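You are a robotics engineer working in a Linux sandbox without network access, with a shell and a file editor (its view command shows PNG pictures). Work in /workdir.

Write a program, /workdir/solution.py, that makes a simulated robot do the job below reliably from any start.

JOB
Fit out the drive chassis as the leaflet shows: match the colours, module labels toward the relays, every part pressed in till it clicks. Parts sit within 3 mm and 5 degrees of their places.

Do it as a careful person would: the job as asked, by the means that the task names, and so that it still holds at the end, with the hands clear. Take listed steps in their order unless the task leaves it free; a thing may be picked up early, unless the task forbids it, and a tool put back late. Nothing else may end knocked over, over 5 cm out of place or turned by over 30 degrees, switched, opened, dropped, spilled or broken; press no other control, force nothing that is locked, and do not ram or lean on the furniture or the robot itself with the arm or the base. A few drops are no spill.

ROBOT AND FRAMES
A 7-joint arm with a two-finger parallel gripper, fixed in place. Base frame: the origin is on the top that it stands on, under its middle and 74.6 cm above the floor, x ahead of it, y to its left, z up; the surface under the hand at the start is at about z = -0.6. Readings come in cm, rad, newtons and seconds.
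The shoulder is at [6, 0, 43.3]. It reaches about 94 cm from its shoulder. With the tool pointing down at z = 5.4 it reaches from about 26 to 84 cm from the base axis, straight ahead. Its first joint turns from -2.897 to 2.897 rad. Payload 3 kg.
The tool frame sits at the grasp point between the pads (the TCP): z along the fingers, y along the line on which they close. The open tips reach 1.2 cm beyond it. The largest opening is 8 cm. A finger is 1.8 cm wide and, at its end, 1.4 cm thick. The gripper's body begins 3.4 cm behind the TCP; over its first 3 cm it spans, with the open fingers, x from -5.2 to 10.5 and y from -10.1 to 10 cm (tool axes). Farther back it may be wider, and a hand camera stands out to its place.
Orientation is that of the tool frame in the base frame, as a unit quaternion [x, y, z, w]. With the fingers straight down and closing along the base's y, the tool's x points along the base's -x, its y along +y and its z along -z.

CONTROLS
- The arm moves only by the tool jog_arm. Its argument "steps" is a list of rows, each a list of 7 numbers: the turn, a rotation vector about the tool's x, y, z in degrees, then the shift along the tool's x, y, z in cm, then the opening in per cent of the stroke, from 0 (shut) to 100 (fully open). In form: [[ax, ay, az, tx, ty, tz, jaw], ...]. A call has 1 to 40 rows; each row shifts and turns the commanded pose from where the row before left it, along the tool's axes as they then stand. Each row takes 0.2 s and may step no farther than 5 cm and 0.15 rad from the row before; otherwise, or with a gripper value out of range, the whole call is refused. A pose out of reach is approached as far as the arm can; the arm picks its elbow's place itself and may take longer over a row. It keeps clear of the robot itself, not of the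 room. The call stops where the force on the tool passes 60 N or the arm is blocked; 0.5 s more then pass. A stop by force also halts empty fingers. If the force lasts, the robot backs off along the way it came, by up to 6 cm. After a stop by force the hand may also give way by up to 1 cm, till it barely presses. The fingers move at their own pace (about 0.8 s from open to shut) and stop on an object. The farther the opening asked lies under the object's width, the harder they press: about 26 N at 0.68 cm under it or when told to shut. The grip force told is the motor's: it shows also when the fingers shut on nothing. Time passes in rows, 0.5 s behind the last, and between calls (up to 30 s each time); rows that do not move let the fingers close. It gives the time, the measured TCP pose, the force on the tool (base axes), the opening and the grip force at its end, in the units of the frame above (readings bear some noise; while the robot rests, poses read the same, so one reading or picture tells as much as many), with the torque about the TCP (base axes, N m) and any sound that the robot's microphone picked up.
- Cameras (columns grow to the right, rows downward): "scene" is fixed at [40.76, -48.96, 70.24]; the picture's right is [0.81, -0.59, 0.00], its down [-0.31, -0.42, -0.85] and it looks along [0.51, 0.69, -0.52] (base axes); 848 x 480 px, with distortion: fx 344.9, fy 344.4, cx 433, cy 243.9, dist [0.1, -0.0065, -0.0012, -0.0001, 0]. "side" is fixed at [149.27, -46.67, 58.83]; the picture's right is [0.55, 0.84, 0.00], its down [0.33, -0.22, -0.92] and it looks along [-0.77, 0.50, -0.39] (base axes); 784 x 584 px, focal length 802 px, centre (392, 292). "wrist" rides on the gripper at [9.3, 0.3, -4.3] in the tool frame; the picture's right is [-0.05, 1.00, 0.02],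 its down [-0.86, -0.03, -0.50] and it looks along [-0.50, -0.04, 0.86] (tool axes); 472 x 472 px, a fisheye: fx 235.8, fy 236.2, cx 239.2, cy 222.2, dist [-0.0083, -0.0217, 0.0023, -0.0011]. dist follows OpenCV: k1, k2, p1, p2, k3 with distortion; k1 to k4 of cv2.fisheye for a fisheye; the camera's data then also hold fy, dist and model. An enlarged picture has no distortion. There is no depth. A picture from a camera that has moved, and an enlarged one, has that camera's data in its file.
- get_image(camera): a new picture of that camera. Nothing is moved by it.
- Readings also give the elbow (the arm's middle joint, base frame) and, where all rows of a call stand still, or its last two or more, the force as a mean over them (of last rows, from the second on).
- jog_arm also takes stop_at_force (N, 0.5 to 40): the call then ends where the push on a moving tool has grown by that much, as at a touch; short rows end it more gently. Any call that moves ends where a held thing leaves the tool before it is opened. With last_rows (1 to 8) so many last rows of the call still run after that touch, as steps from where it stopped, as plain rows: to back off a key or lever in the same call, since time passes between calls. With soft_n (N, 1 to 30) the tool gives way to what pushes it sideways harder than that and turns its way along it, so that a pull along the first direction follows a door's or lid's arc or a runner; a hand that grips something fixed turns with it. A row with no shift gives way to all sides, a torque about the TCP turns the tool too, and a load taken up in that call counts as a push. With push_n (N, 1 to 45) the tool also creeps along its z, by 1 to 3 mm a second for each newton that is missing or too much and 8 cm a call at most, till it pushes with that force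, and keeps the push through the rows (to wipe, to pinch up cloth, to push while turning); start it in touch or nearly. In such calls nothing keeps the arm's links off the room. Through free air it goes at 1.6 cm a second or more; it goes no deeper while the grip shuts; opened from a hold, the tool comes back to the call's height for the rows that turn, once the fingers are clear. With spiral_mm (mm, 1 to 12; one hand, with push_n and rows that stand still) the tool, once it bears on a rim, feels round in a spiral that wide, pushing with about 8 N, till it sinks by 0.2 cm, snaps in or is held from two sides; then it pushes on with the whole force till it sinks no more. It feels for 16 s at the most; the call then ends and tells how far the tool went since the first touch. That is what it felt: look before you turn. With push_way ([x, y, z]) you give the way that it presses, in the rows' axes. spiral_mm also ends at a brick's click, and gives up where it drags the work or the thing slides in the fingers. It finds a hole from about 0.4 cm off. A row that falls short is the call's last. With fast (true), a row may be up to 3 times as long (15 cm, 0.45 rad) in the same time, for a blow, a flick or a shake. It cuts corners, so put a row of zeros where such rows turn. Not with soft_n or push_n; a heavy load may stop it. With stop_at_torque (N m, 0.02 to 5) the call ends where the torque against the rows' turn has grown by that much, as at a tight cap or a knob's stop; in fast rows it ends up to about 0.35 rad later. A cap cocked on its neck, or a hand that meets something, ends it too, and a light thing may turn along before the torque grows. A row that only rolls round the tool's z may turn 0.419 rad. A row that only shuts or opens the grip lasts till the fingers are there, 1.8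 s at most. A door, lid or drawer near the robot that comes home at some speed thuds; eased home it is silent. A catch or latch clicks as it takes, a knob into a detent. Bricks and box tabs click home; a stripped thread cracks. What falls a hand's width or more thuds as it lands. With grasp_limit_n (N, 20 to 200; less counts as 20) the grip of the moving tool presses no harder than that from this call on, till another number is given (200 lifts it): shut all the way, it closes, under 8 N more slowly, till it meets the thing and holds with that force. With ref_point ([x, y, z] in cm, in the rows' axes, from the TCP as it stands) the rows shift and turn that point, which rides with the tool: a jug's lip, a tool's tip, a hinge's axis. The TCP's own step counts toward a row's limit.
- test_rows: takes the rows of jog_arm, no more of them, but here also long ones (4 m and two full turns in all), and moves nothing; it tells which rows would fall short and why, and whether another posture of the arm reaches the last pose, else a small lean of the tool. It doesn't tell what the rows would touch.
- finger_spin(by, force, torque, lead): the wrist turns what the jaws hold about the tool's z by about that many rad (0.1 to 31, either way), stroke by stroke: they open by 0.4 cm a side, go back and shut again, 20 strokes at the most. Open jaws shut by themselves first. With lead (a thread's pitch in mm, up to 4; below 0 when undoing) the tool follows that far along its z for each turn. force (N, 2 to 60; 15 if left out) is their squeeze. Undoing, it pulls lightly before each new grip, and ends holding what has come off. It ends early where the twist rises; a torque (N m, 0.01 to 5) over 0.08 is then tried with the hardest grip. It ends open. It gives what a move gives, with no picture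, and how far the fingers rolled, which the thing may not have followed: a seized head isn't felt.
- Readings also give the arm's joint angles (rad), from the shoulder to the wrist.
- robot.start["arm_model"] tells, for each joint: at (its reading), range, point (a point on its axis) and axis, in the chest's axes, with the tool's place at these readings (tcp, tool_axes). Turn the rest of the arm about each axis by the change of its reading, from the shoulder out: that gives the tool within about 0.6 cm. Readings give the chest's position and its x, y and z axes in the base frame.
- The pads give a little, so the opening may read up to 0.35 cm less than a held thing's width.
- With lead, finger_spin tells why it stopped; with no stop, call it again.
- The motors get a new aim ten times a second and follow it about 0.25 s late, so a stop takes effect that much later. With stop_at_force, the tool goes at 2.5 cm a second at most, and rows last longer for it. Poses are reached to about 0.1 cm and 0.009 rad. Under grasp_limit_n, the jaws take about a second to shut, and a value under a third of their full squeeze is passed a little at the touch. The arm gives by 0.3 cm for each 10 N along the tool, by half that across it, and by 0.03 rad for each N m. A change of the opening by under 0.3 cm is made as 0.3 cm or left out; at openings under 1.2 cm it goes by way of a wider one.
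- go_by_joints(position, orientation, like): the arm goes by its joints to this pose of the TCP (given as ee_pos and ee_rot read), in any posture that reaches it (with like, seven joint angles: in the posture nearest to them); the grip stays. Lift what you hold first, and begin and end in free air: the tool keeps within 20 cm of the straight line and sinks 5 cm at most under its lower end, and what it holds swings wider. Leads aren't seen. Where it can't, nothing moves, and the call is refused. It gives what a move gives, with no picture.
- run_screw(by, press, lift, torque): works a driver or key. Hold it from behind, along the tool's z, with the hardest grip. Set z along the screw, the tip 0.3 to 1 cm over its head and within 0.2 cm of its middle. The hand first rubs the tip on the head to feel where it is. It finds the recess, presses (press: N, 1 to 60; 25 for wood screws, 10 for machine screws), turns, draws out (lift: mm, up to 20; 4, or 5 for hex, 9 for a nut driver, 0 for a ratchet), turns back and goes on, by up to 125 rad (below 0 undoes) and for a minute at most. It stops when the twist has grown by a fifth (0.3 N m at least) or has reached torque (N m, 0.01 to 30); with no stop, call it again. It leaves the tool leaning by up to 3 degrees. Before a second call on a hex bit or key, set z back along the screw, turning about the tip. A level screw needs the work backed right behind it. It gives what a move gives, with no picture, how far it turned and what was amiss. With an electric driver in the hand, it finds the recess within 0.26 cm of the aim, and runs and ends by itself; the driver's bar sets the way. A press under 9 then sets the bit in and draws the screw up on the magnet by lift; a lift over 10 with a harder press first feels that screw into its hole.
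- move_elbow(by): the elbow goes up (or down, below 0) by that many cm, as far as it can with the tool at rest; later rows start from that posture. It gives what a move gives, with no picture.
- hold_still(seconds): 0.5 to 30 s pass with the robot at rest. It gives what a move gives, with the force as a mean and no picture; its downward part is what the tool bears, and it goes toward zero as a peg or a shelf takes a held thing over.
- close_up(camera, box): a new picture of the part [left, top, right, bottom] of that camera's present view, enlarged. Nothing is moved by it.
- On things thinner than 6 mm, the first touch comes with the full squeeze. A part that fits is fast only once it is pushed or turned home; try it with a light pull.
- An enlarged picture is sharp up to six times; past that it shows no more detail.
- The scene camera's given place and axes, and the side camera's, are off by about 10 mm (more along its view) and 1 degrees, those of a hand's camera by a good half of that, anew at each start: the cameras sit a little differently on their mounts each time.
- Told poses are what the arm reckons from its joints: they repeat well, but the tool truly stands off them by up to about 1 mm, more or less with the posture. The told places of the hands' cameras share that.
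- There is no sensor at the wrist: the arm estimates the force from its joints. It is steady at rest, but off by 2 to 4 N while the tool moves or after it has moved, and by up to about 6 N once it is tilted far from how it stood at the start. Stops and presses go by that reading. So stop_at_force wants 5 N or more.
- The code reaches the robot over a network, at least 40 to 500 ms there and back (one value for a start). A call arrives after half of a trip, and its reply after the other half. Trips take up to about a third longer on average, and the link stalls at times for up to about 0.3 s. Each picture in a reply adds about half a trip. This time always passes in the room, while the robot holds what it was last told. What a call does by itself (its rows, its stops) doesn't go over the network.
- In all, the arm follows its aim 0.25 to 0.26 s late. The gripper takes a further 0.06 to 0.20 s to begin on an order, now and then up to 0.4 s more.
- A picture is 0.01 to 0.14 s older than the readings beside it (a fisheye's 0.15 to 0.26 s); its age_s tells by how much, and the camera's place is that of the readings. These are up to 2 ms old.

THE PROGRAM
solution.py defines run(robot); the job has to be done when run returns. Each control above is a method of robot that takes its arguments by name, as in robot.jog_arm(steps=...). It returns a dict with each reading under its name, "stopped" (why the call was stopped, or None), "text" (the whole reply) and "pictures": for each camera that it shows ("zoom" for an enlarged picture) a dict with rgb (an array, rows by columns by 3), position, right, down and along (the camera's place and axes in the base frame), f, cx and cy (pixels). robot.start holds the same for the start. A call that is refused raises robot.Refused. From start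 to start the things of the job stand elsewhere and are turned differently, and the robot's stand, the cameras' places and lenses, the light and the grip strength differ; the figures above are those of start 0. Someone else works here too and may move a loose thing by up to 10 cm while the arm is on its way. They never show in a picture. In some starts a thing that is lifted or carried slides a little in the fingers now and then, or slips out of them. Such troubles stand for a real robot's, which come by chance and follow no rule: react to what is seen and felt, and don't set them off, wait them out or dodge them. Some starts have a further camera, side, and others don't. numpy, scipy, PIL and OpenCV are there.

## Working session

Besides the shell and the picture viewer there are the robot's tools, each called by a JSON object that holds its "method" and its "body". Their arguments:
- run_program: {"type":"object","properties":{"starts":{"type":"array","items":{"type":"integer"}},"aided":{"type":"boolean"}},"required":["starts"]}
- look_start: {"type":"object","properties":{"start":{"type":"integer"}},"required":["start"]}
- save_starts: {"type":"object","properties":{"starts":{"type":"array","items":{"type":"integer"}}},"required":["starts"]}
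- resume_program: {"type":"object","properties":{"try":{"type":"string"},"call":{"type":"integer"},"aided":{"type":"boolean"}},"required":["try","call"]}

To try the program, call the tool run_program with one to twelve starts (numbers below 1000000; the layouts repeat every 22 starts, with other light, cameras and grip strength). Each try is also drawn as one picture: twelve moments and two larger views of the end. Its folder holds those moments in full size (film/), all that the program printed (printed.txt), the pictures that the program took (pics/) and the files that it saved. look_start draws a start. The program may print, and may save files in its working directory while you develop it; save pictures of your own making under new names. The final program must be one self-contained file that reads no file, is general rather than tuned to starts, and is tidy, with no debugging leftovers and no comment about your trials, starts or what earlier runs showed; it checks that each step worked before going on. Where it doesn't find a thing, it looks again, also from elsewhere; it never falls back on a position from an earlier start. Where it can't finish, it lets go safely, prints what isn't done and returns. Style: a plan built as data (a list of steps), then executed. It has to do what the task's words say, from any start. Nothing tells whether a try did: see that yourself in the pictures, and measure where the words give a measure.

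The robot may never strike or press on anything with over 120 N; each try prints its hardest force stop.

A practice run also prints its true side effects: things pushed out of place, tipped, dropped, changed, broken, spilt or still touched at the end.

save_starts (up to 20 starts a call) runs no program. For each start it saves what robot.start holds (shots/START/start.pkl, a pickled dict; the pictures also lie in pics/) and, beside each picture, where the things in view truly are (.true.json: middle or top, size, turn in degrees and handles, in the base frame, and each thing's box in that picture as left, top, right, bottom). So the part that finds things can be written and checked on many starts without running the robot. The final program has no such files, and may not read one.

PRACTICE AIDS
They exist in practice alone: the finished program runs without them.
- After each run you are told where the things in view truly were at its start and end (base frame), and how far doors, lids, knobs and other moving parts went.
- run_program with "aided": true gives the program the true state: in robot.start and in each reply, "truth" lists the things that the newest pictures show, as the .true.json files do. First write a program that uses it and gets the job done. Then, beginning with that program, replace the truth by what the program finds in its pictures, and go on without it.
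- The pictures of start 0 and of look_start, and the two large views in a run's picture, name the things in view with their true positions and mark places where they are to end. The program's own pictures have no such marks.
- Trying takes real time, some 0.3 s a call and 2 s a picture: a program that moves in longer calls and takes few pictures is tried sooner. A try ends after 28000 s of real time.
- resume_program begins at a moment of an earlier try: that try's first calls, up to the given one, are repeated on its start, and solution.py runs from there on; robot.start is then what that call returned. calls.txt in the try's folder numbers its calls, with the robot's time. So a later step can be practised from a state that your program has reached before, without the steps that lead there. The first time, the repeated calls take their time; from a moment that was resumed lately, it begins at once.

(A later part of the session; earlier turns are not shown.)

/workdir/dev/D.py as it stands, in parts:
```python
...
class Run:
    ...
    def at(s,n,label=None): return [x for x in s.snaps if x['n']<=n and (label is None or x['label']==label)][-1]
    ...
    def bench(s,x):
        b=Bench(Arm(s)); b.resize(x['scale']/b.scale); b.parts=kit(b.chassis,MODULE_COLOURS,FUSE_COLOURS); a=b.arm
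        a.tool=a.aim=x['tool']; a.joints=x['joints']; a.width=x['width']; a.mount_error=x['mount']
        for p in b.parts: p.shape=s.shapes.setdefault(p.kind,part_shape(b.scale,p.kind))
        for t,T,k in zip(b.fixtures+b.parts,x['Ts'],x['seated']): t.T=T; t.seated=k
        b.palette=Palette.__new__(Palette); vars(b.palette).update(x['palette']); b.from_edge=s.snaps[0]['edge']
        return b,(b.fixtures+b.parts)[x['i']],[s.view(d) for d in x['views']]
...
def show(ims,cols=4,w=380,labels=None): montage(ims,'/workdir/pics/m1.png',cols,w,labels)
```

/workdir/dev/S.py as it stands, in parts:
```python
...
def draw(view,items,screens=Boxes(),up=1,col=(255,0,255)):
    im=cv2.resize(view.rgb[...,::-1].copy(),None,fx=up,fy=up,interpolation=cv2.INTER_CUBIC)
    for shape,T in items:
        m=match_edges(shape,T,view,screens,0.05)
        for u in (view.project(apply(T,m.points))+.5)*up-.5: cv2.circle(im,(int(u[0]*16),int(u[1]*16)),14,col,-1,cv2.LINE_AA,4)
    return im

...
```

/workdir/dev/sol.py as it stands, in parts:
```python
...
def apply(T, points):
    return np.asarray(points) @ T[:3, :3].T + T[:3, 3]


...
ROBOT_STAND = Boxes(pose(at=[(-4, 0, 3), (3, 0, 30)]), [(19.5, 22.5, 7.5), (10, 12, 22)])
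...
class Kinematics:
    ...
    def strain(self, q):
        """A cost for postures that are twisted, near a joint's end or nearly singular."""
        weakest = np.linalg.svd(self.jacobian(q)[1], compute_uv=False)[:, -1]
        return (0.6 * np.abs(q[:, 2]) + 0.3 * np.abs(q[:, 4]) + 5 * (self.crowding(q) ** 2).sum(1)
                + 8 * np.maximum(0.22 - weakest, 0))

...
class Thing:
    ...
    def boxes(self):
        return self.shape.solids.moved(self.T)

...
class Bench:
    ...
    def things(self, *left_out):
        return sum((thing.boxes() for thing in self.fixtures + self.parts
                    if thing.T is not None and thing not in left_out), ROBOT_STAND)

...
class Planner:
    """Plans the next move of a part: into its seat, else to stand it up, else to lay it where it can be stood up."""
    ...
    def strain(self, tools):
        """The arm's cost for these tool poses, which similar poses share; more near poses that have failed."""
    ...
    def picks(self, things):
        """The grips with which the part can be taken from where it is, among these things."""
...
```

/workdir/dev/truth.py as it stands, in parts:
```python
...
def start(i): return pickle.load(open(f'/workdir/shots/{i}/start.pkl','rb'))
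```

```bash
cd /workdir/dev && grep -nE "PLAN|SETBACK|push |CHECK" /workdir/runs/016_start144/log.txt | sed 's/  */ /g' | cut -c1-150 | head -70
```

```text
486:[486] PLAN white module x+0/+0 o1.6 w2.52>seat:1 tcp[0. 0.8 0.3] to[42.24 34.8 4.3 ] 698
531:[516] push True True peak 9.5 left 0.11
536:[520] CHECK white module True 0.87
537:[520] PLAN orange module y+37/-52 o1.6 w6.21>stand:9 tcp[1.37 0. 2.58] to[61.5 -8. 2.65] 737
578:[548] PLAN orange module x+0/+0 o1.6 w2.52>seat:1 tcp[0. 0.8 1.9] to[39.2 39.28 4.31] 776
618:[576] push True True peak 10.2 left 0.03
624:[580] CHECK orange module True 0.98
625:[580] PLAN yellow module x+0/+0 o1.6 w2.52>seat:1 tcp[0. 0.8 1.9] to[36.15 43.76 4.33] 816
662:[607] push True True peak 15.2 left 0.01
667:[611] CHECK yellow module True 0.95
693:[661] PLAN teal module y-5/-45 o1.6 w6.21>stand:7 tcp[-1.06 0. 1.01] to[60. 22. 4.59] 903
731:[686] PLAN teal module x+0/+0 o1.6 w2.52>seat:1 tcp[0. 0.8 1.9] to[33.1 48.25 4.29] 944
772:[715] push True True peak 12.4 left -0.02
777:[719] CHECK teal module True 0.97
778:[719] PLAN white plug y+29/+30 o1.6 w3.10>lie:15 tcp[ 1.28 0. -0.15] to[60. 22. 2.36] 990
821:[747] PLAN white plug y-30/+60 o1.6 w3.10>stand:7 tcp[1.08 0. 0.68] to[61.5 14.5 2.89] 1024
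864:[775] PLAN white plug x+0/+0 o1.6 w1.55>seat:1 tcp[0. 0. 1.35] to[41.2 34.05 7.86] 1053
920:[814] push False False peak 48.9 left 0.41
950:[835] push False False peak 50.3 left 0.40
967:[846] push False False peak 19.2 left 0.71
996:[867] push False False peak 51.3 left 0.45
1023:[887] push False False peak 49.0 left 0.46
1041:[898] push False False peak 19.7 left 0.72
1042:[898] SETBACK it didn't come down where it should
1050:[902] PLAN white plug x+0/-1 o1.6 w1.55>seat:2 tcp[0.13 0.15 1.25] to[41.24 34.04 7.93] 1225
1093:[928] push False False peak 51.2 left 0.48
1121:[948] push False False peak 49.1 left 0.49
1150:[968] push False False peak 47.0 left 0.42
1177:[989] push False False peak 49.9 left 0.54
1203:[1009] push False False peak 50.7 left 0.49
1223:[1020] push False False peak 17.2 left 0.73
1224:[1020] SETBACK it didn't come down where it should
1267:[1079] PLAN white plug y-3/+0 o1.6 w3.10>seat:4 tcp[-0. 0. 1.35] to[41.29 34.09 7.89] 1487
1307:[1105] push True True peak 12.5 left 0.07
1312:[1109] CHECK white plug True 0.92
1314:[1109] PLAN orange plug z+23/+22 o1.6 w2.62>lie:20 tcp[1.09 0.64 0. ] to[61.5 14.5 2.36] 1530
1355:[1136] PLAN orange plug y-30/+60 o1.6 w3.10>stand:7 tcp[1.08 0. 0.68] to[61.5 14.5 2.89] 1571
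1400:[1166] PLAN orange plug x+0/+0 o1.6 w1.55>seat:1 tcp[0. 0. 1.35] to[38.15 38.54 7.86] 1607
1437:[1193] push True True peak 5.4 left 0.02
1442:[1197] CHECK orange plug True 0.92
1443:[1197] PLAN yellow plug x+1/+0 o1.6 w1.55>seat:1 tcp[0. 0. 1.35] to[35.09 43.03 7.86] 1648
1483:[1224] push True True peak 10.9 left -0.01
1488:[1228] CHECK yellow plug True 0.87
1489:[1228] PLAN teal plug y+7/+7 o1.6 w3.10>lie:15 tcp[0.91 0. 1.54] to[61.5 14.5 2.36] 1693
1526:[1251] PLAN teal plug y-30/+60 o1.6 w3.10>stand:7 tcp[1.08 0. 0.68] to[61.5 14.5 2.89] 1725
1568:[1279] PLAN teal plug x+0/+0 o1.6 w1.55>seat:1 tcp[0. 0. 1.35] to[32.03 47.52 7.86] 1762
1613:[1310] push True True peak 17.3 left 0.06
1618:[1314] CHECK teal plug True 0.91
1619:[1314] PLAN relay K1 y+2/+0 o1.6 w2.72>lie:12 tcp[0.8 0. 0. ] to[60. 14.5 2.64] 1809
1656:[1337] PLAN relay K1 y-38/+52 o1.6 w2.72>stand:6 tcp[0.99 0. 0.18] to[60. 14.5 3.62] 1844
1701:[1367] PLAN relay K1 x+0/+0 o1.6 w2.13>seat:1 tcp[0. 0. 0.95] to[49.31 38.86 3.33] 1888
1754:[1400] push True True peak 16.8 left 0.01
1759:[1404] CHECK relay K1 True 0.95
1781:[1423] PLAN relay K2 y-1/+0 o1.6 w2.72>lie:14 tcp[0.8 0. 0. ] to[60. 22. 2.64] 1960
1816:[1446] PLAN relay K2 y+45/-45 o1.6 w2.72>stand:8 tcp[0.96 0. 0.87] to[60. 22. 3.62] 1989
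1861:[1475] PLAN relay K2 x+0/+0 o1.6 w2.13>seat:2 tcp[0. 0. 2.26] to[47.05 42.26 3.38] 2032
1903:[1505] push True True peak 13.8 left 0.02
1908:[1509] CHECK relay K2 True 0.88
1929:[1528] PLAN relay K3 y+1/+0 o1.6 w2.72>lie:14 tcp[0.8 0. 1.31] to[58.5 20.5 2.64] 2086
1931:[1529] SETBACK the arm can't get there
1941:[1538] PLAN relay K3 y+5/+6 o1.6 w2.72>lie:15 tcp[0.8 0. 1.92] to[58.5 20.5 2.64] 2095
1981:[1563] PLAN relay K3 y-38/+52 o1.6 w2.72>stand:8 tcp[0.99 0. 1.49] to[58.5 20.5 3.62] 2122
2022:[1590] PLAN relay K3 x+0/+0 o1.6 w2.13>seat:2 tcp[0. 0. 2.26] to[44.72 45.71 3.32] 2149
2067:[1621] push True True peak 12.6 left 0.06
2072:[1625] CHECK relay K3 True 0.88
2073:[1625] PLAN red fuse x-1/+0 o1.6 w1.16>seat:4 tcp[ 0. -0.57 2.02] to[42.65 48.72 2.84] 2185
2115:[1654] push True True peak 14.4 left 0.09
2120:[1658] CHECK red fuse True 0.95
2121:[1658] PLAN blue fuse y+47/-37 o1.6 w2.91>slot:11 tcp[1.05 0. 1.38] to[29.41 66.11 2.16] 2223
2167:[1688] PLAN blue fuse x+0/+0 o1.6 w1.16>seat:3 tcp[0. 0. 1.45] to[41.01 51.08 2.84] 2263
```

```bash
cd /workdir/dev && ./lg 016_start144 772 815 | cut -c1-150; echo; ./lg 016_start144 1686 1722 '\. (jog|hol|go_)' | cut -c1-150
```

```text
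[772] truth white terminal plug (61.4, 14.4, 2.9) -61.0 2
[772] . jog 17 7 [61.98 13.49 3.69] F [ 0. -3. -1.] w 2.99 58 stopped in row 15: touch
[773] truth white terminal plug (61.4, 14.4, 2.9) -61.0 0
[773] . jog 1 [61.98 13.49 3.68] F [ 0. -3. -1.] w 4.28 0 
[773] let go at [61.44 14.53 2.93] up[-0. -0. 1.] in holder [-28.37 -5.92 -5.08] click False
[774] . jog 5 [62.03 13.46 5.66] F [-4. -2. -1.] w 4.28 0 
[775] . jog 6 [62. 13.51 12.19] F [-3. -2. -1.] w 4.28 0 
[775] PLAN white plug x+0/+0 o1.6 w1.55>seat:1 tcp[0. 0. 1.35] to[41.2 34.05 7.86] 1053
[776] . jog 1 [62. 13.51 12.18] F [-3. -2. -1.] w 3.2 0 
[777] . go_ 0 [61.95 13.54 14.17] F [-2. -3. -1.] w 3.2 0 
[778] . go_ 0 [60.31 11.7 14.15] F [-3. 1. -2.] w 3.2 0 
[779] . go_ 0 [61.52 14.49 14.2 ] F [-1. -2. -1.] w 3.2 0 
[780] . go_ 0 [61.52 14.5 11.29] F [-0. -0. -0.] w 3.2 0 
[781] . hol 0 [61.51 14.48 11.28] F [-0. -0. -1.] w 3.2 0 
[782] sight 0.93 d[-0.15 0.06 0.04] r[-0. 0. -0.4]
[783] . jog 11 12 [61.34 14.55 5.95] F [-0. -0. 0.] w 3.2 0 
[784] sight 0.93 d[ 0.01 0.01 -0.03] r[-0. 0. -0.1]
[785] . jog 2 [61.34 14.54 5.6 ] F [ 1. -0. 0.] w 3.2 0 
[786] . jog 6 8 [61.35 14.55 4.23] F [ 1. -0. 1.] w 3.2 0 
[787] truth white terminal plug (61.4, 14.5, 2.9) -60.0 0
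[787] . jog 1 [61.35 14.56 4.24] F [ 1. -0. 2.] w 1.44 59 
[788] truth white terminal plug (61.4, 14.4, 4.9) -60.0 0
[788] . jog 6 [61.33 14.54 6.26] F [1. 2. 0.] w 1.44 59 
[789] truth white terminal plug (61.4, 14.4, 11.4) -60.0 0
[789] . jog 6 [61.31 14.51 12.75] F [ 0. 1. -0.] w 1.44 59 
[790] truth white terminal plug (41.4, 33.9, 12.9) -56.0 1
[790] . go_ 0 [41.3 34.01 14.16] F [-2. -0. 0.] w 1.44 59 
[791] . hol 0 [41.29 34.01 14.16] F [-2. -0. 0.] w 1.44 59 
[792] measure 0.86 d[ 0.03 0.06 -0.06] r[ 0.8 0.4 -2.5] [41.25 34.04 12.87] up[ 0.02 -0.01 1. ]
[793] refit white module 0.88 d[0.09 0.04 0.09] r[ 0. 0. -0.1]
[794] truth white terminal plug (41.4, 34.0, 10.3) -58.0 1
[794] . jog 6 15 [41.37 34.04 11.65] F [ 0. 1. -1.] w 1.44 59 
[795] measure 0.88 d[0.04 0.04 0.04] r[-0.3 -0.4 -2. ] [41.27 34.11 10.32] up[-0.01 0.01 1. ]
[796] refit white module 0.88 d[-0.01 -0.01 -0. ] r[0. 0. 0.]
[797] truth white terminal plug (41.5, 34.0, 9.7) -60.0 0
[797] . jog 4 [41.39 34.02 10.97] F [ 1. 1. -1.] w 1.44 58 
[798] truth white terminal plug (41.5, 34.0, 9.4) -60.0 0
[798] . jog 2 [41.41 34.04 10.7 ] F [ 1. 1. -1.] w 1.44 59 
[799] truth white power module (42.4, 34.7, 4.3) 124.0 1
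[799] truth white terminal plug (41.5, 34.0, 8.5) -60.0 0
[799] . jog 17 7 [41.41 34.08 9.8 ] F [ 0. 1. -0.] w 1.44 59 stopped in row 11: touch
[800] . jog 1 [41.4 34.09 9.8 ] F [-1. 0. 4.] w 1.44 59 
[801] truth white power module (42.4, 34.7, 4.3) 124.0 0
[801] truth white terminal plug (41.4, 34.1, 8.4) -60.0 0
[801] . jog 1 [41.34 34.08 9.72] F [-5. 0. 9.] w 1.44 59 
[802] . jog 1 [41.32 34.09 9.71] F [-4. 0. 13.] w 1.44 59 
[803] truth white terminal plug (41.4, 34.1, 8.4) -60.0 1
[803] . jog 1 [41.32 34.09 9.71] F [-3. 1. 18.] w 1.44 59 
[804] truth white power module (42.4, 34.8, 4.3) 124.0 0
[804] . jog 1 [41.31 34.1 9.71] F [-2. -2. 20.] w 1.44 59 
[805] . jog 1 [41.31 34.09 9.7 ] F [-2. -0. 24.] w 1.44 59 
[806] . jog 1 [41.3 34.09 9.7 ] F [-1. 1. 26.] w 1.44 59 
[807] . jog 1 [41.3 34.08 9.69] F [-2. -1. 31.] w 1.44 59 
[808] . jog 1 [41.3 34.08 9.69] F [-3. -2. 34.] w 1.44 59 
[809] . jog 1 [41.3 34.08 9.69] F [-2. -1. 38.] w 1.44 59 
[810] . jog 1 [41.29 34.08 9.68] F [-1. -0. 39.] w 1.44 59 
[811] truth white terminal plug (41.4, 34.0, 8.3) -60.0 1
[811] . jog 1 [41.29 34.07 9.68] F [-3. 0. 45.] w 1.44 59 
[812] . jog 1 [41.29 34.06 9.67] F [-2. 1. 46.] w 1.44 59 
[813] truth white power module (42.4, 34.7, 4.3) 123.0 0
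[813] truth white terminal plug (41.4, 34.1, 8.3) -60.0 1
[813] . jog 1 [41.28 34.08 9.66] F [-1. -1. 49.] w 1.44 59 
[814] . jog 6 [41.29 34.12 9.68] F [-0. -0. 2.] w 1.44 59 
[814] push False False peak 48.9 left 0.41
[815] truth white terminal plug (41.5, 33.9, 10.4) -60.0 0
[815] . jog 5 15 [41.37 33.95 11.68] F [-1. -0. -2.] w 1.44 60 

[1686] truth blue flat fuse (29.7, 66.1, 2.2) -65.0 0
[1686] let go at [29.56 66.08 2.22] up[0. 0. 1.] in holder [19.42 1.03 -0.64] click False
[1688] PLAN blue fuse x+0/+0 o1.6 w1.16>seat:3 tcp[0. 0. 1.45] to[41.01 51.08 2.84] 2263
[1695] sight 0.95 d[-0.04 0.07 0.01] r[-0. 0. -0.]
[1697] sight 0.95 d[0.01 0.02 0.01] r[0. 0. 0.]
[1700] truth blue flat fuse (29.7, 66.2, 2.2) -65.0 2
[1701] truth blue flat fuse (29.7, 66.2, 4.1) -65.0 2
[1702] truth blue flat fuse (29.7, 66.1, 11.2) -65.0 2
[1703] truth blue flat fuse (34.3, 61.6, 11.2) -2.0 2
[1704] truth blue flat fuse (38.1, 56.5, 11.2) 61.0 1
[1705] truth blue flat fuse (41.1, 51.0, 11.3) 124.0 1
[1706] truth blue flat fuse (41.0, 51.0, 11.3) 124.0 1
[1707] measure 0.89 d[-0.03 0.05 0.02] r[ 2. 0.1 -3.4] [40.98 51.02 11.34] up[ 0.03 -0. 1. ]
[1708] refit chassis 0.75 d[-0.01 -0.01 0.03] r[0. 0. 0.]
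[1709] truth blue flat fuse (41.0, 51.1, 5.2) 121.0 1
[1710] truth blue flat fuse (41.0, 51.0, 5.2) 121.0 1
[1710] measure 0.88 d[-0. 0.03 0.01] r[-0.1 0.3 -0.6] [41. 51.03 5.25] up[-0. -0. 1.]
[1711] refit chassis 0.81 d[ 0.01 -0.02 -0.04] r[-0. 0. -0.1]
[1712] truth blue flat fuse (41.0, 51.1, 4.5) 120.0 1
[1713] truth blue flat fuse (41.0, 51.1, 4.2) 120.0 1
[1714] truth blue flat fuse (41.1, 51.0, 3.6) 120.0 1
[1716] truth blue flat fuse (41.1, 51.0, 3.6) 121.0 0
```

```bash
cd /workdir/dev && grep -c "push True False" /workdir/runs/01[56]*/log.txt | grep -v ":0"; grep -h -B0 "push True False" /workdir/runs/01[56]*/log.txt | head -30 | awk '{printf "%s/%s ",$6,$8}'; echo; grep -nE "PLAN|SETBACK|DRAG|INSPECT" /workdir/runs/016_start151/log.txt | sed 's/  */ /g' | cut -d: -f2- | cut -c1-170 | head -60
```

```text
/workdir/runs/016_start134/log.txt:1
/workdir/runs/016_start140/log.txt:2
9.9/-0.05 / 8.3/-0.08 / 7.3/-0.14 
[80] INSPECT orange module [71. 43.5 3.55] 0.99 [70.82 44.24 3.83] up[ 0. -0. 1.]
[86] INSPECT yellow module [48. 52. 1.15] 0.97 [48.12 52.04 1.03] up[ 1. -0. 0.]
[92] INSPECT teal module [60.5 49.5 3.55] 0.95 [60.39 50.14 3.79] up[-0. -0. 1.]
[102] INSPECT orange plug [34. 25.5 0.81] 0.86 [33.81 25.06 0.49] up[ 1. -0.01 -0.01]
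[108] INSPECT yellow plug [35.5 10.5 2.71] 0.97 [35.87 10.5 2.18] up[-0.01 0.01 1. ]
[114] INSPECT teal plug [31. 28.5 0.81] 0.89 [30.27 28.22 0.48] up[ 1. 0.01 -0.02]
[120] INSPECT red fuse [43. -7. 0.81] 0.96 [43.18 -6.83 0.18] up[1. 0. 0.07]
[120] INSPECT blue fuse [104.5 -28. 0.81] 0 None
[128] INSPECT blue fuse [39. -4.5 0.81] 0.96 [38.14 -5.09 0.18] up[ 1. -0. 0.07]
[134] INSPECT battery [41.5 3. 2.71] 0.88 [41.14 2.91 3.13] up[-0.01 0.02 1. ]
[140] INSPECT white module [79.5 42.5 3.55] 0.93 [80.31 43.08 3.21] up[-0. -0.27 0.96]
[151] INSPECT relay K1 [24. 15.5 0.81] 0.45 None
[157] INSPECT relay K1 [33.5 5. 2.71] 0.89 [33.64 5.12 2.92] up[0.01 0. 1. ]
[163] INSPECT relay K2 [24. 15.5 0.81] 0.28 None
[170] INSPECT relay K2 [47.5 -4. 0.81] 0.91 [47.23 -4.57 0.77] up[ 1. 0. -0.01]
[180] INSPECT relay K3 [24. 15.5 0.81] 0.44 None
[189] INSPECT relay K3 [45.5 19.5 2.71] 0.87 [45.33 19.28 0.75] up[ 1. 0. -0.03]
[196] INSPECT white plug [24. 15.5 0.81] 0.89 [24.07 15.16 0.5 ] up[1. 0. 0.]
[196] DRAG relay K3 5.4 None
[196] PLAN relay K3 z+1/+0 o1.6 w4.06>lie:16 tcp[ 0.8 -0. -0.01] to[30. 49. 0.77] 367
[220] DRAG white module inf ('[78.83 43.06 8.17] up[-0.64 0. -0.77]', array([-4.5 , -7.79, 0. ]))
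[238] INSPECT white module [76.22 36.05 3.27] 0.94 [78.09 39.87 2.17] up[-0.91 -0.42 -0.01]
[238] DRAG white module inf ('[77.13 39.87 5.56] up[ 0.34 0. -0.94]', array([-2.25, -3.9 , 0. ]))
[255] INSPECT white module [76.09 36.4 2.19] 0.93 [76.84 36.18 2.07] up[-0.93 -0.37 0. ]
[255] DRAG white module inf None
[255] PLAN white module NONE 477
[255] DRAG white module inf None
[255] PLAN orange module y-14/-15 o1.6 w6.21>stand:7 tcp[0.36 0. 1.09] to[39. 41.5 2.72] 479
[280] DRAG white module inf None
[280] PLAN white module NONE 525
[280] DRAG white module inf None
[280] SETBACK there is no way to take it
[289] INSPECT white module [76.84 36.18 2.07] 0.93 [76.84 36.2 2.03] up[-0.93 -0.37 0. ]
[289] DRAG white module inf None
[289] PLAN white module NONE 536
[289] DRAG white module inf None
[289] SETBACK there is no way to take it
[298] INSPECT white module [76.84 36.2 2.03] 0.94 [76.82 36.17 2.04] up[-0.93 -0.37 0. ]
[298] DRAG white module inf None
[298] PLAN white module NONE 547
[298] DRAG white module inf None
[298] SETBACK there is no way to take it
[307] INSPECT white module [76.82 36.17 2.04] 0.94 [76.84 36.19 2.04] up[-0.93 -0.37 0. ]
[307] DRAG white module inf None
[307] PLAN white module NONE 559
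[307] DRAG white module inf None
[307] SETBACK there is no way to take it
[316] INSPECT white module [76.84 36.19 2.04] 0.94 [76.84 36.19 2.07] up[-0.93 -0.37 0. ]
[316] DRAG white module inf None
[316] PLAN white module NONE 570
[316] DRAG white module inf None
[316] SETBACK there is no way to take it
[325] INSPECT white module [76.84 36.19 2.07] 0.94 [76.85 36.21 2.09] up[-0.93 -0.37 -0. ]
[325] DRAG white module inf None
[325] PLAN white module NONE 581
[325] DRAG white module inf None
[325] SETBACK there is no way to take it
[334] INSPECT white module [76.85 36.21 2.09] 0.95 [76.84 36.19 2.06] up[-0.93 -0.37 0. ]
[334] DRAG white module inf None
[334] PLAN white module NONE 591
```

```bash
cd /workdir/dev && cat pushes.py; cat rp.py
```

```text
import sys,re,numpy as np
for r in sys.argv[1:]:
    out=''; seq=[]
    for l in open(f'/workdir/runs/{r}/log.txt'):
        if 'PLAN' in l: name=l.split('PLAN ')[1]; name=[k for k in('module','plug','relay','fuse','battery') if k in name][0][0]; seat='seat' in l
        m=re.search(r'\. jog (\d+) (7 )?\[(.*?)\] F \[(.*?)\]',l)
        if m:
            if m[2]: seq=[]
            seq.append(np.array((m[3]+' '+m[4]).split(),float))
        if '  push' in l and seat:
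            s=np.array(seq); w=l.split()
            out+='%s%.0f/%.2f/%.2f%s '%(name,float(w[5]),np.linalg.norm(s[0,:2]-s[-1,:2]),np.linalg.norm(s[:,:2]-s[-1,:2],axis=1).max(),'' if w[3]=='True' else '!'+w[7])
    print(r[-4:],out)
import pickle
def replies(run):
    f=open(f'/workdir/runs/{run}/replies.pkl','rb'); out=[]
    while True:
        try: out.append(pickle.load(f))
        except Exception: return out
def loadall(p):
    f=open(p,'rb'); out=[]
    while True:
        try: out.append(pickle.load(f))
        except Exception: return out
import cv2
def unpack(r): return dict(r,pictures={k:dict(p,rgb=cv2.imdecode(p['rgb'],1)) for k,p in r['pictures'].items()})
class Replay:
    class Refused(Exception): pass
    def __init__(s,run): s.R=replies(run); s.start=unpack(s.R[0][1]); s.i=0
    def __getattr__(s,n):
        def f(**k):
            s.i+=1; m,r=s.R[s.i]; assert m==n,(s.i,m,n)
            if 'refused' in r: raise s.Refused(r['refused'])
            return unpack(r)
        return f
```

```bash
cd /workdir/dev && export OMP_NUM_THREADS=1 OPENBLAS_NUM_THREADS=1 && cat > a1.py <<'E'
from D import *
r=Run('016_start151'); ims=[]
for n in (140,238,255):
    x=r.at(n,'inspect'); b,p,vs=r.bench(x); T=r.at(n,'plan')['T'] if n>140 else r.at(220,'plan')['T']
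    for v in vs[:2]: ims.append(draw(v,[(p.shape,T)]))
ims+= [r.start['pictures'][k]['rgb'][...,::-1] for k in r.start['pictures'] if k!='wrist']
show(ims,4,380)
x=r.at(255,'plan'); b,p,vs=r.bench(x)
for t in b.fixtures: print(t.name,t.T[:3,3],np.degrees(np.arctan2(t.T[1,0],t.T[0,0])))
print(b.parts[0].T)
E
python3 a1.py; ./lg 016_start151 226 252 'hol|go_' | cut -c1-130
```

```text
leaflet [62.353 15.919 -0.289] -127.15873974961977
chassis [52.46  30.781 -0.289] -127.12058087486605
module tray [67.624 50.73  -0.289] -119.49920320640649
plug tray [37.236  9.925 -0.289] -112.56283478803397
[[-0.341  0.845 -0.413 76.837]
 [ 0.154 -0.383 -0.911 36.177]
 [-0.927 -0.374  0.     2.066]
 [ 0.     0.     0.     1.   ]]
[226] sight 0.91 d[-0.04 -0.02 0.06] r[ 0. -0. -0.]
[227] . jog 7 12 [78.84 43.02 10.15] F [ 1. 4. -0.] w 0.0 35 
[228] . jog 23 7 [78.8 43.06 8.44] F [2. 1. 1.] w 0.0 35 stopped in row 19: touch
[229] truth drive chassis (52.2, 30.6, 1.9) -128.0 0
[229] truth white power module (78.1, 39.9, 2.2) 150.0 90
[229] . jog 26 7 [74.35 35.59 6.33] F [7. 7. 8.] w 0.0 35 
[230] . jog 6 [74.08 35.32 7.69] F [2. 1. 0.] w 0.0 34 
[231] . jog 4 [74.06 35.33 11.69] F [1. 1. 0.] w 0.0 35 
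[238] INSPECT white module [76.22 36.05 3.27] 0.94 [78.09 39.87 2.17] up[-0.91 -0.42 -0.01]
[238] DRAG white module inf ('[77.13 39.87 5.56] up[ 0.34 0. -0.94]', array([-2.25, -3.9 , 0. ]))
[239] . jog 1 [73.07 32.52 16.79] F [ 3. -1. 1.] w 0.0 35 
[244] sight 0.98 d[0.03 0.03 0.01] r[-0. 0. -0.5]
[245] . jog 9 12 [77.15 39.92 7.52] F [2. 2. 1.] w 0.0 34 
[246] truth white power module (78.1, 39.9, 2.1) 150.0 90
[246] . jog 23 7 [77.23 39.92 5.81] F [ 1. -0. 0.] w 0.0 34 stopped in row 20: touch
[247] truth white power module (76.8, 36.1, 2.3) 150.0 91
[247] . jog 13 7 [75.2 36.09 5.6 ] F [4. 3. 4.] w 0.0 35 
[248] truth white power module (76.8, 36.2, 2.0) 156.0 90
[248] . jog 6 [74.87 35.96 7.1 ] F [ 1. 1. -1.] w 0.0 35 
[249] . jog 4 [74.87 35.95 11.05] F [-2. 1. -2.] w 0.0 35 
```

View /workdir/pics/m1.png

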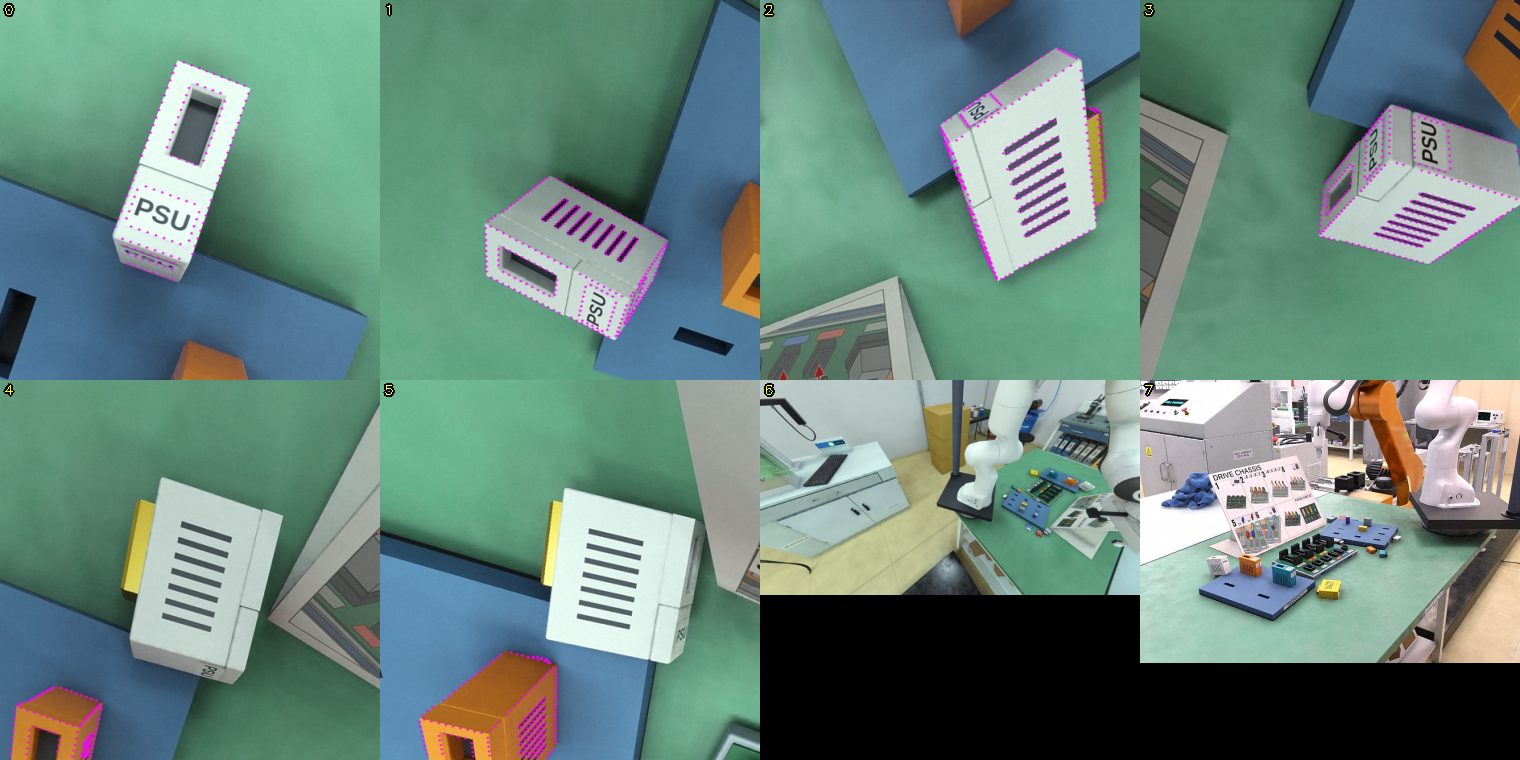

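```bash
cd /workdir/dev && export OMP_NUM_THREADS=1 OPENBLAS_NUM_THREADS=1 && cat > a1.py <<'E'
from D import *
r=Run('016_start151')
for n in (220,238,280):
    x=[s for s in r.snaps if s['n']==n and s['label']=='plan' and s['i']==4][0]; b,p,vs=r.bench(x)
    pl=Planner(b,p); loose=[o for o in b.parts if o is not p]
    for nm,th in (('all',pl.things),('fixed',b.things(p,*loose)),('none',ROBOT_STAND)):
        pl.things=th
        g=pl.picks(th)
        s=''
        if len(g.costs):
            i=g.costs.argmin(); t=p.T@g.tools[i]; s=(g.costs[i],t[:3,2],t[:3,3],g.widths[i],pl.strain(t[None]))
        print(n,nm,len(g.costs),s)
E
python3 a1.py; cat t10.py; grep -h "DRAG.*(" /workdir/runs/01[0-9]*/log.txt /dev/null -H | sed 's/  */ /g; s/.workdir.runs.//; s/.log.txt//' | cut -c1-140
```

```text
220 all 0 
220 fixed 0 
220 none 12 (np.float64(4.634596505787304), array([ 0.294,  0.826, -0.481]), array([80.114, 41.289,  5.662]), np.float64(6.21004561722993), array([2.487]))
238 all 0 
238 fixed 0 
238 none 24 (np.float64(3.977485506694143), array([ 0.008,  0.703, -0.711]), array([77.433, 37.268,  3.633]), np.float64(6.21004561722993), array([1.805]))
280 all 0 
280 fixed 0 
280 none 197 (np.float64(2.414301729119167), array([-0.019,  0.677, -0.736]), array([76.239, 33.62 ,  3.333]), np.float64(6.21004561722993), array([0.706]))
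from S import *
from multiprocessing import Pool
def step(b,p,seating):
    pl=Planner(b,p); g=pl.picks(pl.things); a=g.costs.min(initial=np.inf)
    d=pl.drag(a) if a>AWKWARD else None
    m=None if d else pl.choose(g,seating)
    if m: s=say(p,m); p.T=m.T; p.seated=m.holder is p.holder; return s+' '
    d=d or pl.drag(np.inf)
    if d: p.T=shifted(p.T,d[1]); return 'DRAG%.0f '%np.linalg.norm(d[1])
    o=pl.blocker() if seating else None
    return f'[{o.name} {step(b,o,False)}]' if o else 'NONE '
def one(k):
    if '_' in k:
        from D import Run
        r=Run(k); b=r.bench([x for x in r.snaps if x['label']=='plan'][0])[0]
    else: b=planning_bench(int(k))
    t=time.time(); out=f'{k} '
    for p in b.parts[1:]:
        for it in range(4):
            if Planner(b,p).in_the_way(): out+=f'({p.name} {step(b,p,False)})'
    for p in b.parts:
        out+=f'|{p.kind[0].upper()} '
        for it in range(5):
            out+=step(b,p,True)
            if p.seated or out.endswith('NONE '): break
        p.T=p.seats()[0]; p.seated=True
    import re
    print(re.sub(r'y-(29|30)/\+60>stand','U',re.sub(r'[xy][+-][0-8]/[+-][0-8]>','',out)).replace('seat:','S'),round(time.time()-t),flush=True)
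if __name__=='__main__': Pool(2).map(one,sys.argv[1:],1)
015_start116:[252] DRAG white module 5.2 ('[39.97 11.93 3.68] up[ 0. 0. -1.]', array([3.9 , 2.25, 0. ]))
015_start116:[578] DRAG orange plug 5.5 ('[29.38 63.27 2.68] up[ 0. 0. -1.]', array([-3.75, 6.5 , 0. ]))
015_start117:[636] DRAG white plug 6.4 ('[41.85 59.61 2.22] up[ 0. 0. -1.]', array([2.6, 1.5, 0. ]))
015_start117:[865] DRAG teal plug 6.5 ('[38.6 63.1 2.21] up[ 0. 0. -1.]', array([2.6, 1.5, 0. ]))
015_start117:[1046] DRAG relay K3 5.2 ('[18.89 64.56 2.76] up[ 0. 0. -1.]', array([-2.89, 3.45, 0. ]))
015_start117:[1264] DRAG blue fuse 8.3 ('[30.83 44.76 1.58] up[ 0. 0. -1.]', array([-3.75, -6.5 , 0. ]))
015_start119:[199] DRAG relay K1 inf ('[24.55 54.38 2.58] up[ 0. 0. -1.]', array([1.93, 2.3 , 0. ]))
015_start119:[214] DRAG relay K1 inf ('[26.46 56.66 2.57] up[ 0. 0. -1.]', array([7.71, 9.19, 0. ]))
015_start119:[853] DRAG blue fuse inf ('[ 1.84 52.69 1.48] up[ 0. 0. -1.]', array([-5.91, 1.04, 0. ]))
016_start132:[926] DRAG yellow plug 4.8 ('[64.16 18.55 2.11] up[ 0. 0. -1.]', array([-1.93, 2.3 , 0. ]))
016_start132:[1032] DRAG teal plug 6.2 ('[73.65 -1.37 2.1 ] up[ 0. 0. -1.]', array([-0.52, -2.95, 0. ]))
016_start132:[1437] DRAG red fuse inf ('[71.83 29.71 1.53] up[ 0. 0. -1.]', array([1.48, 0.26, 0. ]))
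016_start134:[647] DRAG orange plug inf ('[31.3 43.73 8.71] up[ 0. 0. -1.]', array([-5.75, 4.82, 0. ]))
016_start134:[833] DRAG teal plug 4.7 ('[28.51 74.42 2.4 ] up[ 0.34 0. -0.94]', array([ 6.5 , -3.75, 0. ]))
016_start134:[1083] DRAG red fuse 6.1 ('[ 3. 61.82 1.57] up[ 0. 0. -1.]', array([-2.3 , -1.93, 0. ]))
016_start135:[679] DRAG orange plug 5.7 ('[29.02 65.08 1.84] up[ 0. 0. -1.]', array([3.45, 2.89, 0. ]))
016_start135:[872] DRAG relay K1 inf ('[ 6.64 66.54 2.39] up[ 0. 0. -1.]', array([-3.86, 4.6 , 0. ]))
016_start135:[1061] DRAG red fuse inf ('[ 9.13 43.29 1.5 ] up[-0.34 0. -0.94]', array([-2.95, -0.52, 0. ]))
016_start136:[211] DRAG teal module 6.0 ('[39.06 4.88 3.66] up[ 0.34 0. -0.94]', array([1.54, 4.23, 0. ]))
016_start136:[228] DRAG teal module inf ('[39.17 5.97 2.96] up[ 0.34 0. -0.94]', array([1.5, 2.6, 0. ]))
016_start136:[294] DRAG relay K2 5.9 ('[38.31 32.64 2.29] up[ 0. 0. -1.]', array([-2.25, -3.9 , 0. ]))
016_start136:[914] DRAG relay K1 5.8 ('[40.54 56.77 2.32] up[ 0. 0. -1.]', array([-0.52, 2.95, 0. ]))
016_start136:[1277] DRAG blue fuse 10.5 ('[30.73 39.96 1.36] up[-0.34 0. -0.94]', array([-4.6 , 3.86, 0. ]))
016_start137:[1048] DRAG red fuse inf ('[29.44 44.63 1.77] up[-0.34 0. -0.94]', array([-4.82, 5.75, 0. ]))
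016_start137:[1116] DRAG red fuse 6.8 ('[24.56 46.43 1.76] up[ 0.34 0. -0.94]', array([-2.25, 3.9 , 0. ]))
016_start140:[657] DRAG relay K2 6.2 ('[44.9 25.25 3.28] up[ 0.34 0. -0.94]', array([ 5.75, -4.82, 0. ]))
016_start140:[811] DRAG red fuse 13.3 ('[45.28 29.48 2.01] up[-0.34 0. -0.94]', array([-1.3 , 7.39, 0. ]))
016_start142:[1712] DRAG orange plug inf ('[59.42 46.57 2.48] up[ 0. 0. -1.]', array([-0.52, 2.95, 0. ]))
016_start142:[2345] DRAG relay K2 5.1 ('[36.05 44.66 3.05] up[ 0. 0. -1.]', array([-1.54, 4.23, 0. ]))
016_start144:[223] DRAG relay K1 inf ('[17.83 46.6 3.2 ] up[-0.34 0. -0.94]', array([5.91, 1.04, 0. ]))
016_start144:[241] DRAG relay K3 inf ('[30.79 53.82 2.92] up[ 0. 0. -1.]', array([-1.15, -0.96, 0. ]))
016_start144:[258] DRAG relay K3 inf ('[29.72 52.95 2.93] up[ 0. 0. -1.]', array([-1.3 , -0.75, 0. ]))
016_start144:[273] DRAG relay K3 inf ('[28.46 52.17 2.95] up[ 0. 0. -1.]', array([-1.41, -0.51, 0. ]))
016_start144:[288] DRAG relay K3 inf ('[26.98 51.62 2.93] up[ 0. 0. -1.]', array([1.3 , 0.75, 0. ]))
016_start144:[303] DRAG relay K3 inf ('[28.15 52.23 2.91] up[ 0. 0. -1.]', array([-1.3 , -0.75, 0. ]))
016_start144:[318] DRAG relay K3 inf ('[26.86 51.54 2.97] up[ 0. 0. -1.]', array([1.41, 0.51, 0. ]))
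016_start144:[333] DRAG relay K3 inf ('[28.2 52.05 2.95] up[ 0. 0. -1.]', array([-1.3 , -0.75, 0. ]))
016_start144:[348] DRAG relay K3 inf ('[26.9 51.23 2.92] up[ 0. 0. -1.]', array([1.15, 0.96, 0. ]))
016_start144:[363] DRAG relay K3 inf ('[28.11 52.34 2.9 ] up[ 0. 0. -1.]', array([-1.15, -0.96, 0. ]))
016_start144:[380] DRAG relay K3 inf ('[26.97 51.36 2.98] up[ 0. 0. -1.]', array([1.3 , 0.75, 0. ]))
016_start144:[396] DRAG relay K3 inf ('[28.19 52.09 2.96] up[ 0. 0. -1.]', array([-1.3 , -0.75, 0. ]))
016_start144:[411] DRAG relay K3 inf ('[26.92 51.34 2.95] up[ 0. 0. -1.]', array([1.3 , 0.75, 0. ]))
016_start144:[426] DRAG relay K3 inf ('[28.2 52.02 2.9 ] up[ 0. 0. -1.]', array([-1.41, -0.51, 0. ]))
016_start144:[441] DRAG relay K3 inf ('[26.8 51.47 2.91] up[ 0. 0. -1.]', array([1.3 , 0.75, 0. ]))
016_start144:[456] DRAG relay K3 inf ('[28.12 52.22 2.97] up[ 0. 0. -1.]', array([-1.3 , -0.75, 0. ]))
016_start144:[471] DRAG relay K3 inf ('[26.89 51.5 2.93] up[ 0. 0. -1.]', array([1.3 , 0.75, 0. ]))
016_start144:[1404] DRAG relay K2 5.1 ('[17.08 72.95 2.95] up[ 0. 0. -1.]', array([-4.23, 1.54, 0. ]))
016_start144:[1509] DRAG relay K3 inf ('[28.37 51.74 3.16] up[ 0.34 0. -0.94]', array([-4.6 , -3.86, 0. ]))
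016_start146:[772] DRAG relay K1 5.0 ('[31.4 46.75 3.18] up[ 0. 0. -1.]', array([-4.6 , 3.86, 0. ]))
016_start146:[974] DRAG red fuse 4.1 ('[40.92 64.53 2.03] up[ 0. 0. -1.]', array([-1.93, 2.3 , 0. ]))
016_start147:[895] DRAG relay K2 5.0 ('[34.8 26.95 3.52] up[-0.34 0. -0.94]', array([-3.75, 6.5 , 0. ]))
016_start151:[220] DRAG white module inf ('[78.83 43.06 8.17] up[-0.64 0. -0.77]', array([-4.5 , -7.79, 0. ]))
016_start151:[238] DRAG white module inf ('[77.13 39.87 5.56] up[ 0.34 0. -0.94]', array([-2.25, -3.9 , 0. ]))
016_start151:[789] DRAG relay K2 6.9 ('[47.23 -4.57 2.99] up[ 0. 0. -1.]', array([ 1.3 , -7.39, 0. ]))
016_start153:[191] DRAG red fuse inf ('[38.32 40.89 1.89] up[-0.34 0. -0.94]', array([ 0.78, -4.43, 0. ]))
016_start153:[209] DRAG red fuse inf ('[39.25 36.42 1.97] up[ 0.34 0. -0.94]', array([4.43, 0.78, 0. ]))
016_start153:[1222] DRAG blue fuse inf ('[37.8 43.96 2. ] up[-0.34 0. -0.94]', array([-3.08, 8.46, 0. ]))
```

```bash
cd /workdir/dev && export OMP_NUM_THREADS=1 OPENBLAS_NUM_THREADS=1 && cat >> D.py <<'E'
def plan_map(b,p,c,half=20,px=500,marks=()):
    im=np.full((px,px,3),255,np.uint8); k=px/2/half
    U=lambda q:np.round(np.c_[px/2-(q[:,1]-c[1])*k,px/2-(q[:,0]-c[0])*k]).astype(np.int32)
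    cs=np.array(list(itertools.product((-1,1),repeat=3)))
    for t,bx in [(None,ROBOT_STAND)]+[(t,t.boxes()) for t in b.fixtures+b.parts if t.T is not None]:
        for T,h in zip(bx.poses,bx.halves): cv2.polylines(im,[cv2.convexHull(U(apply(T,cs*h)))],True,(0,0,255) if t is p else (0,140,0) if t in b.parts else (90,90,90),1,cv2.LINE_AA)
    for a,w in marks: cv2.arrowedLine(im,*map(tuple,U(np.array([a,a+w])).tolist()),(255,0,0),1,cv2.LINE_AA)
    return im
E
cat > a1.py <<'E'
from D import *
ims=[]
for nm,ns in (('016_start144',(241,288,1509)),('016_start136',(211,228)),('016_start135',(1061,)),('016_start151',(220,255))):
    r=Run(nm)
    for n in ns:
        xs=[s for s in r.snaps if s['n']==n and s['label']=='plan']; x=xs[0] if n==255 else xs[-1]; b,p,vs=r.bench(x)
        ims.append(plan_map(b,p,p.T[:3,3],px=380)); print(p.name,p.T[2])
show(ims,4,380)
E
python3 a1.py
```

```text
relay K3 [ 1.    -0.016 -0.016  0.697]
relay K3 [ 1.    -0.018 -0.019  0.708]
relay K3 [ 1.    -0.01  -0.026  0.702]
teal module [ 0.976  0.003 -0.219  0.949]
teal module [ 1.    -0.002  0.004  0.272]
red fuse [ 0.997 -0.004  0.073 -0.367]
white module [-0.001 -0.268  0.964  3.213]
white module [-0.927 -0.374  0.     2.066]
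```

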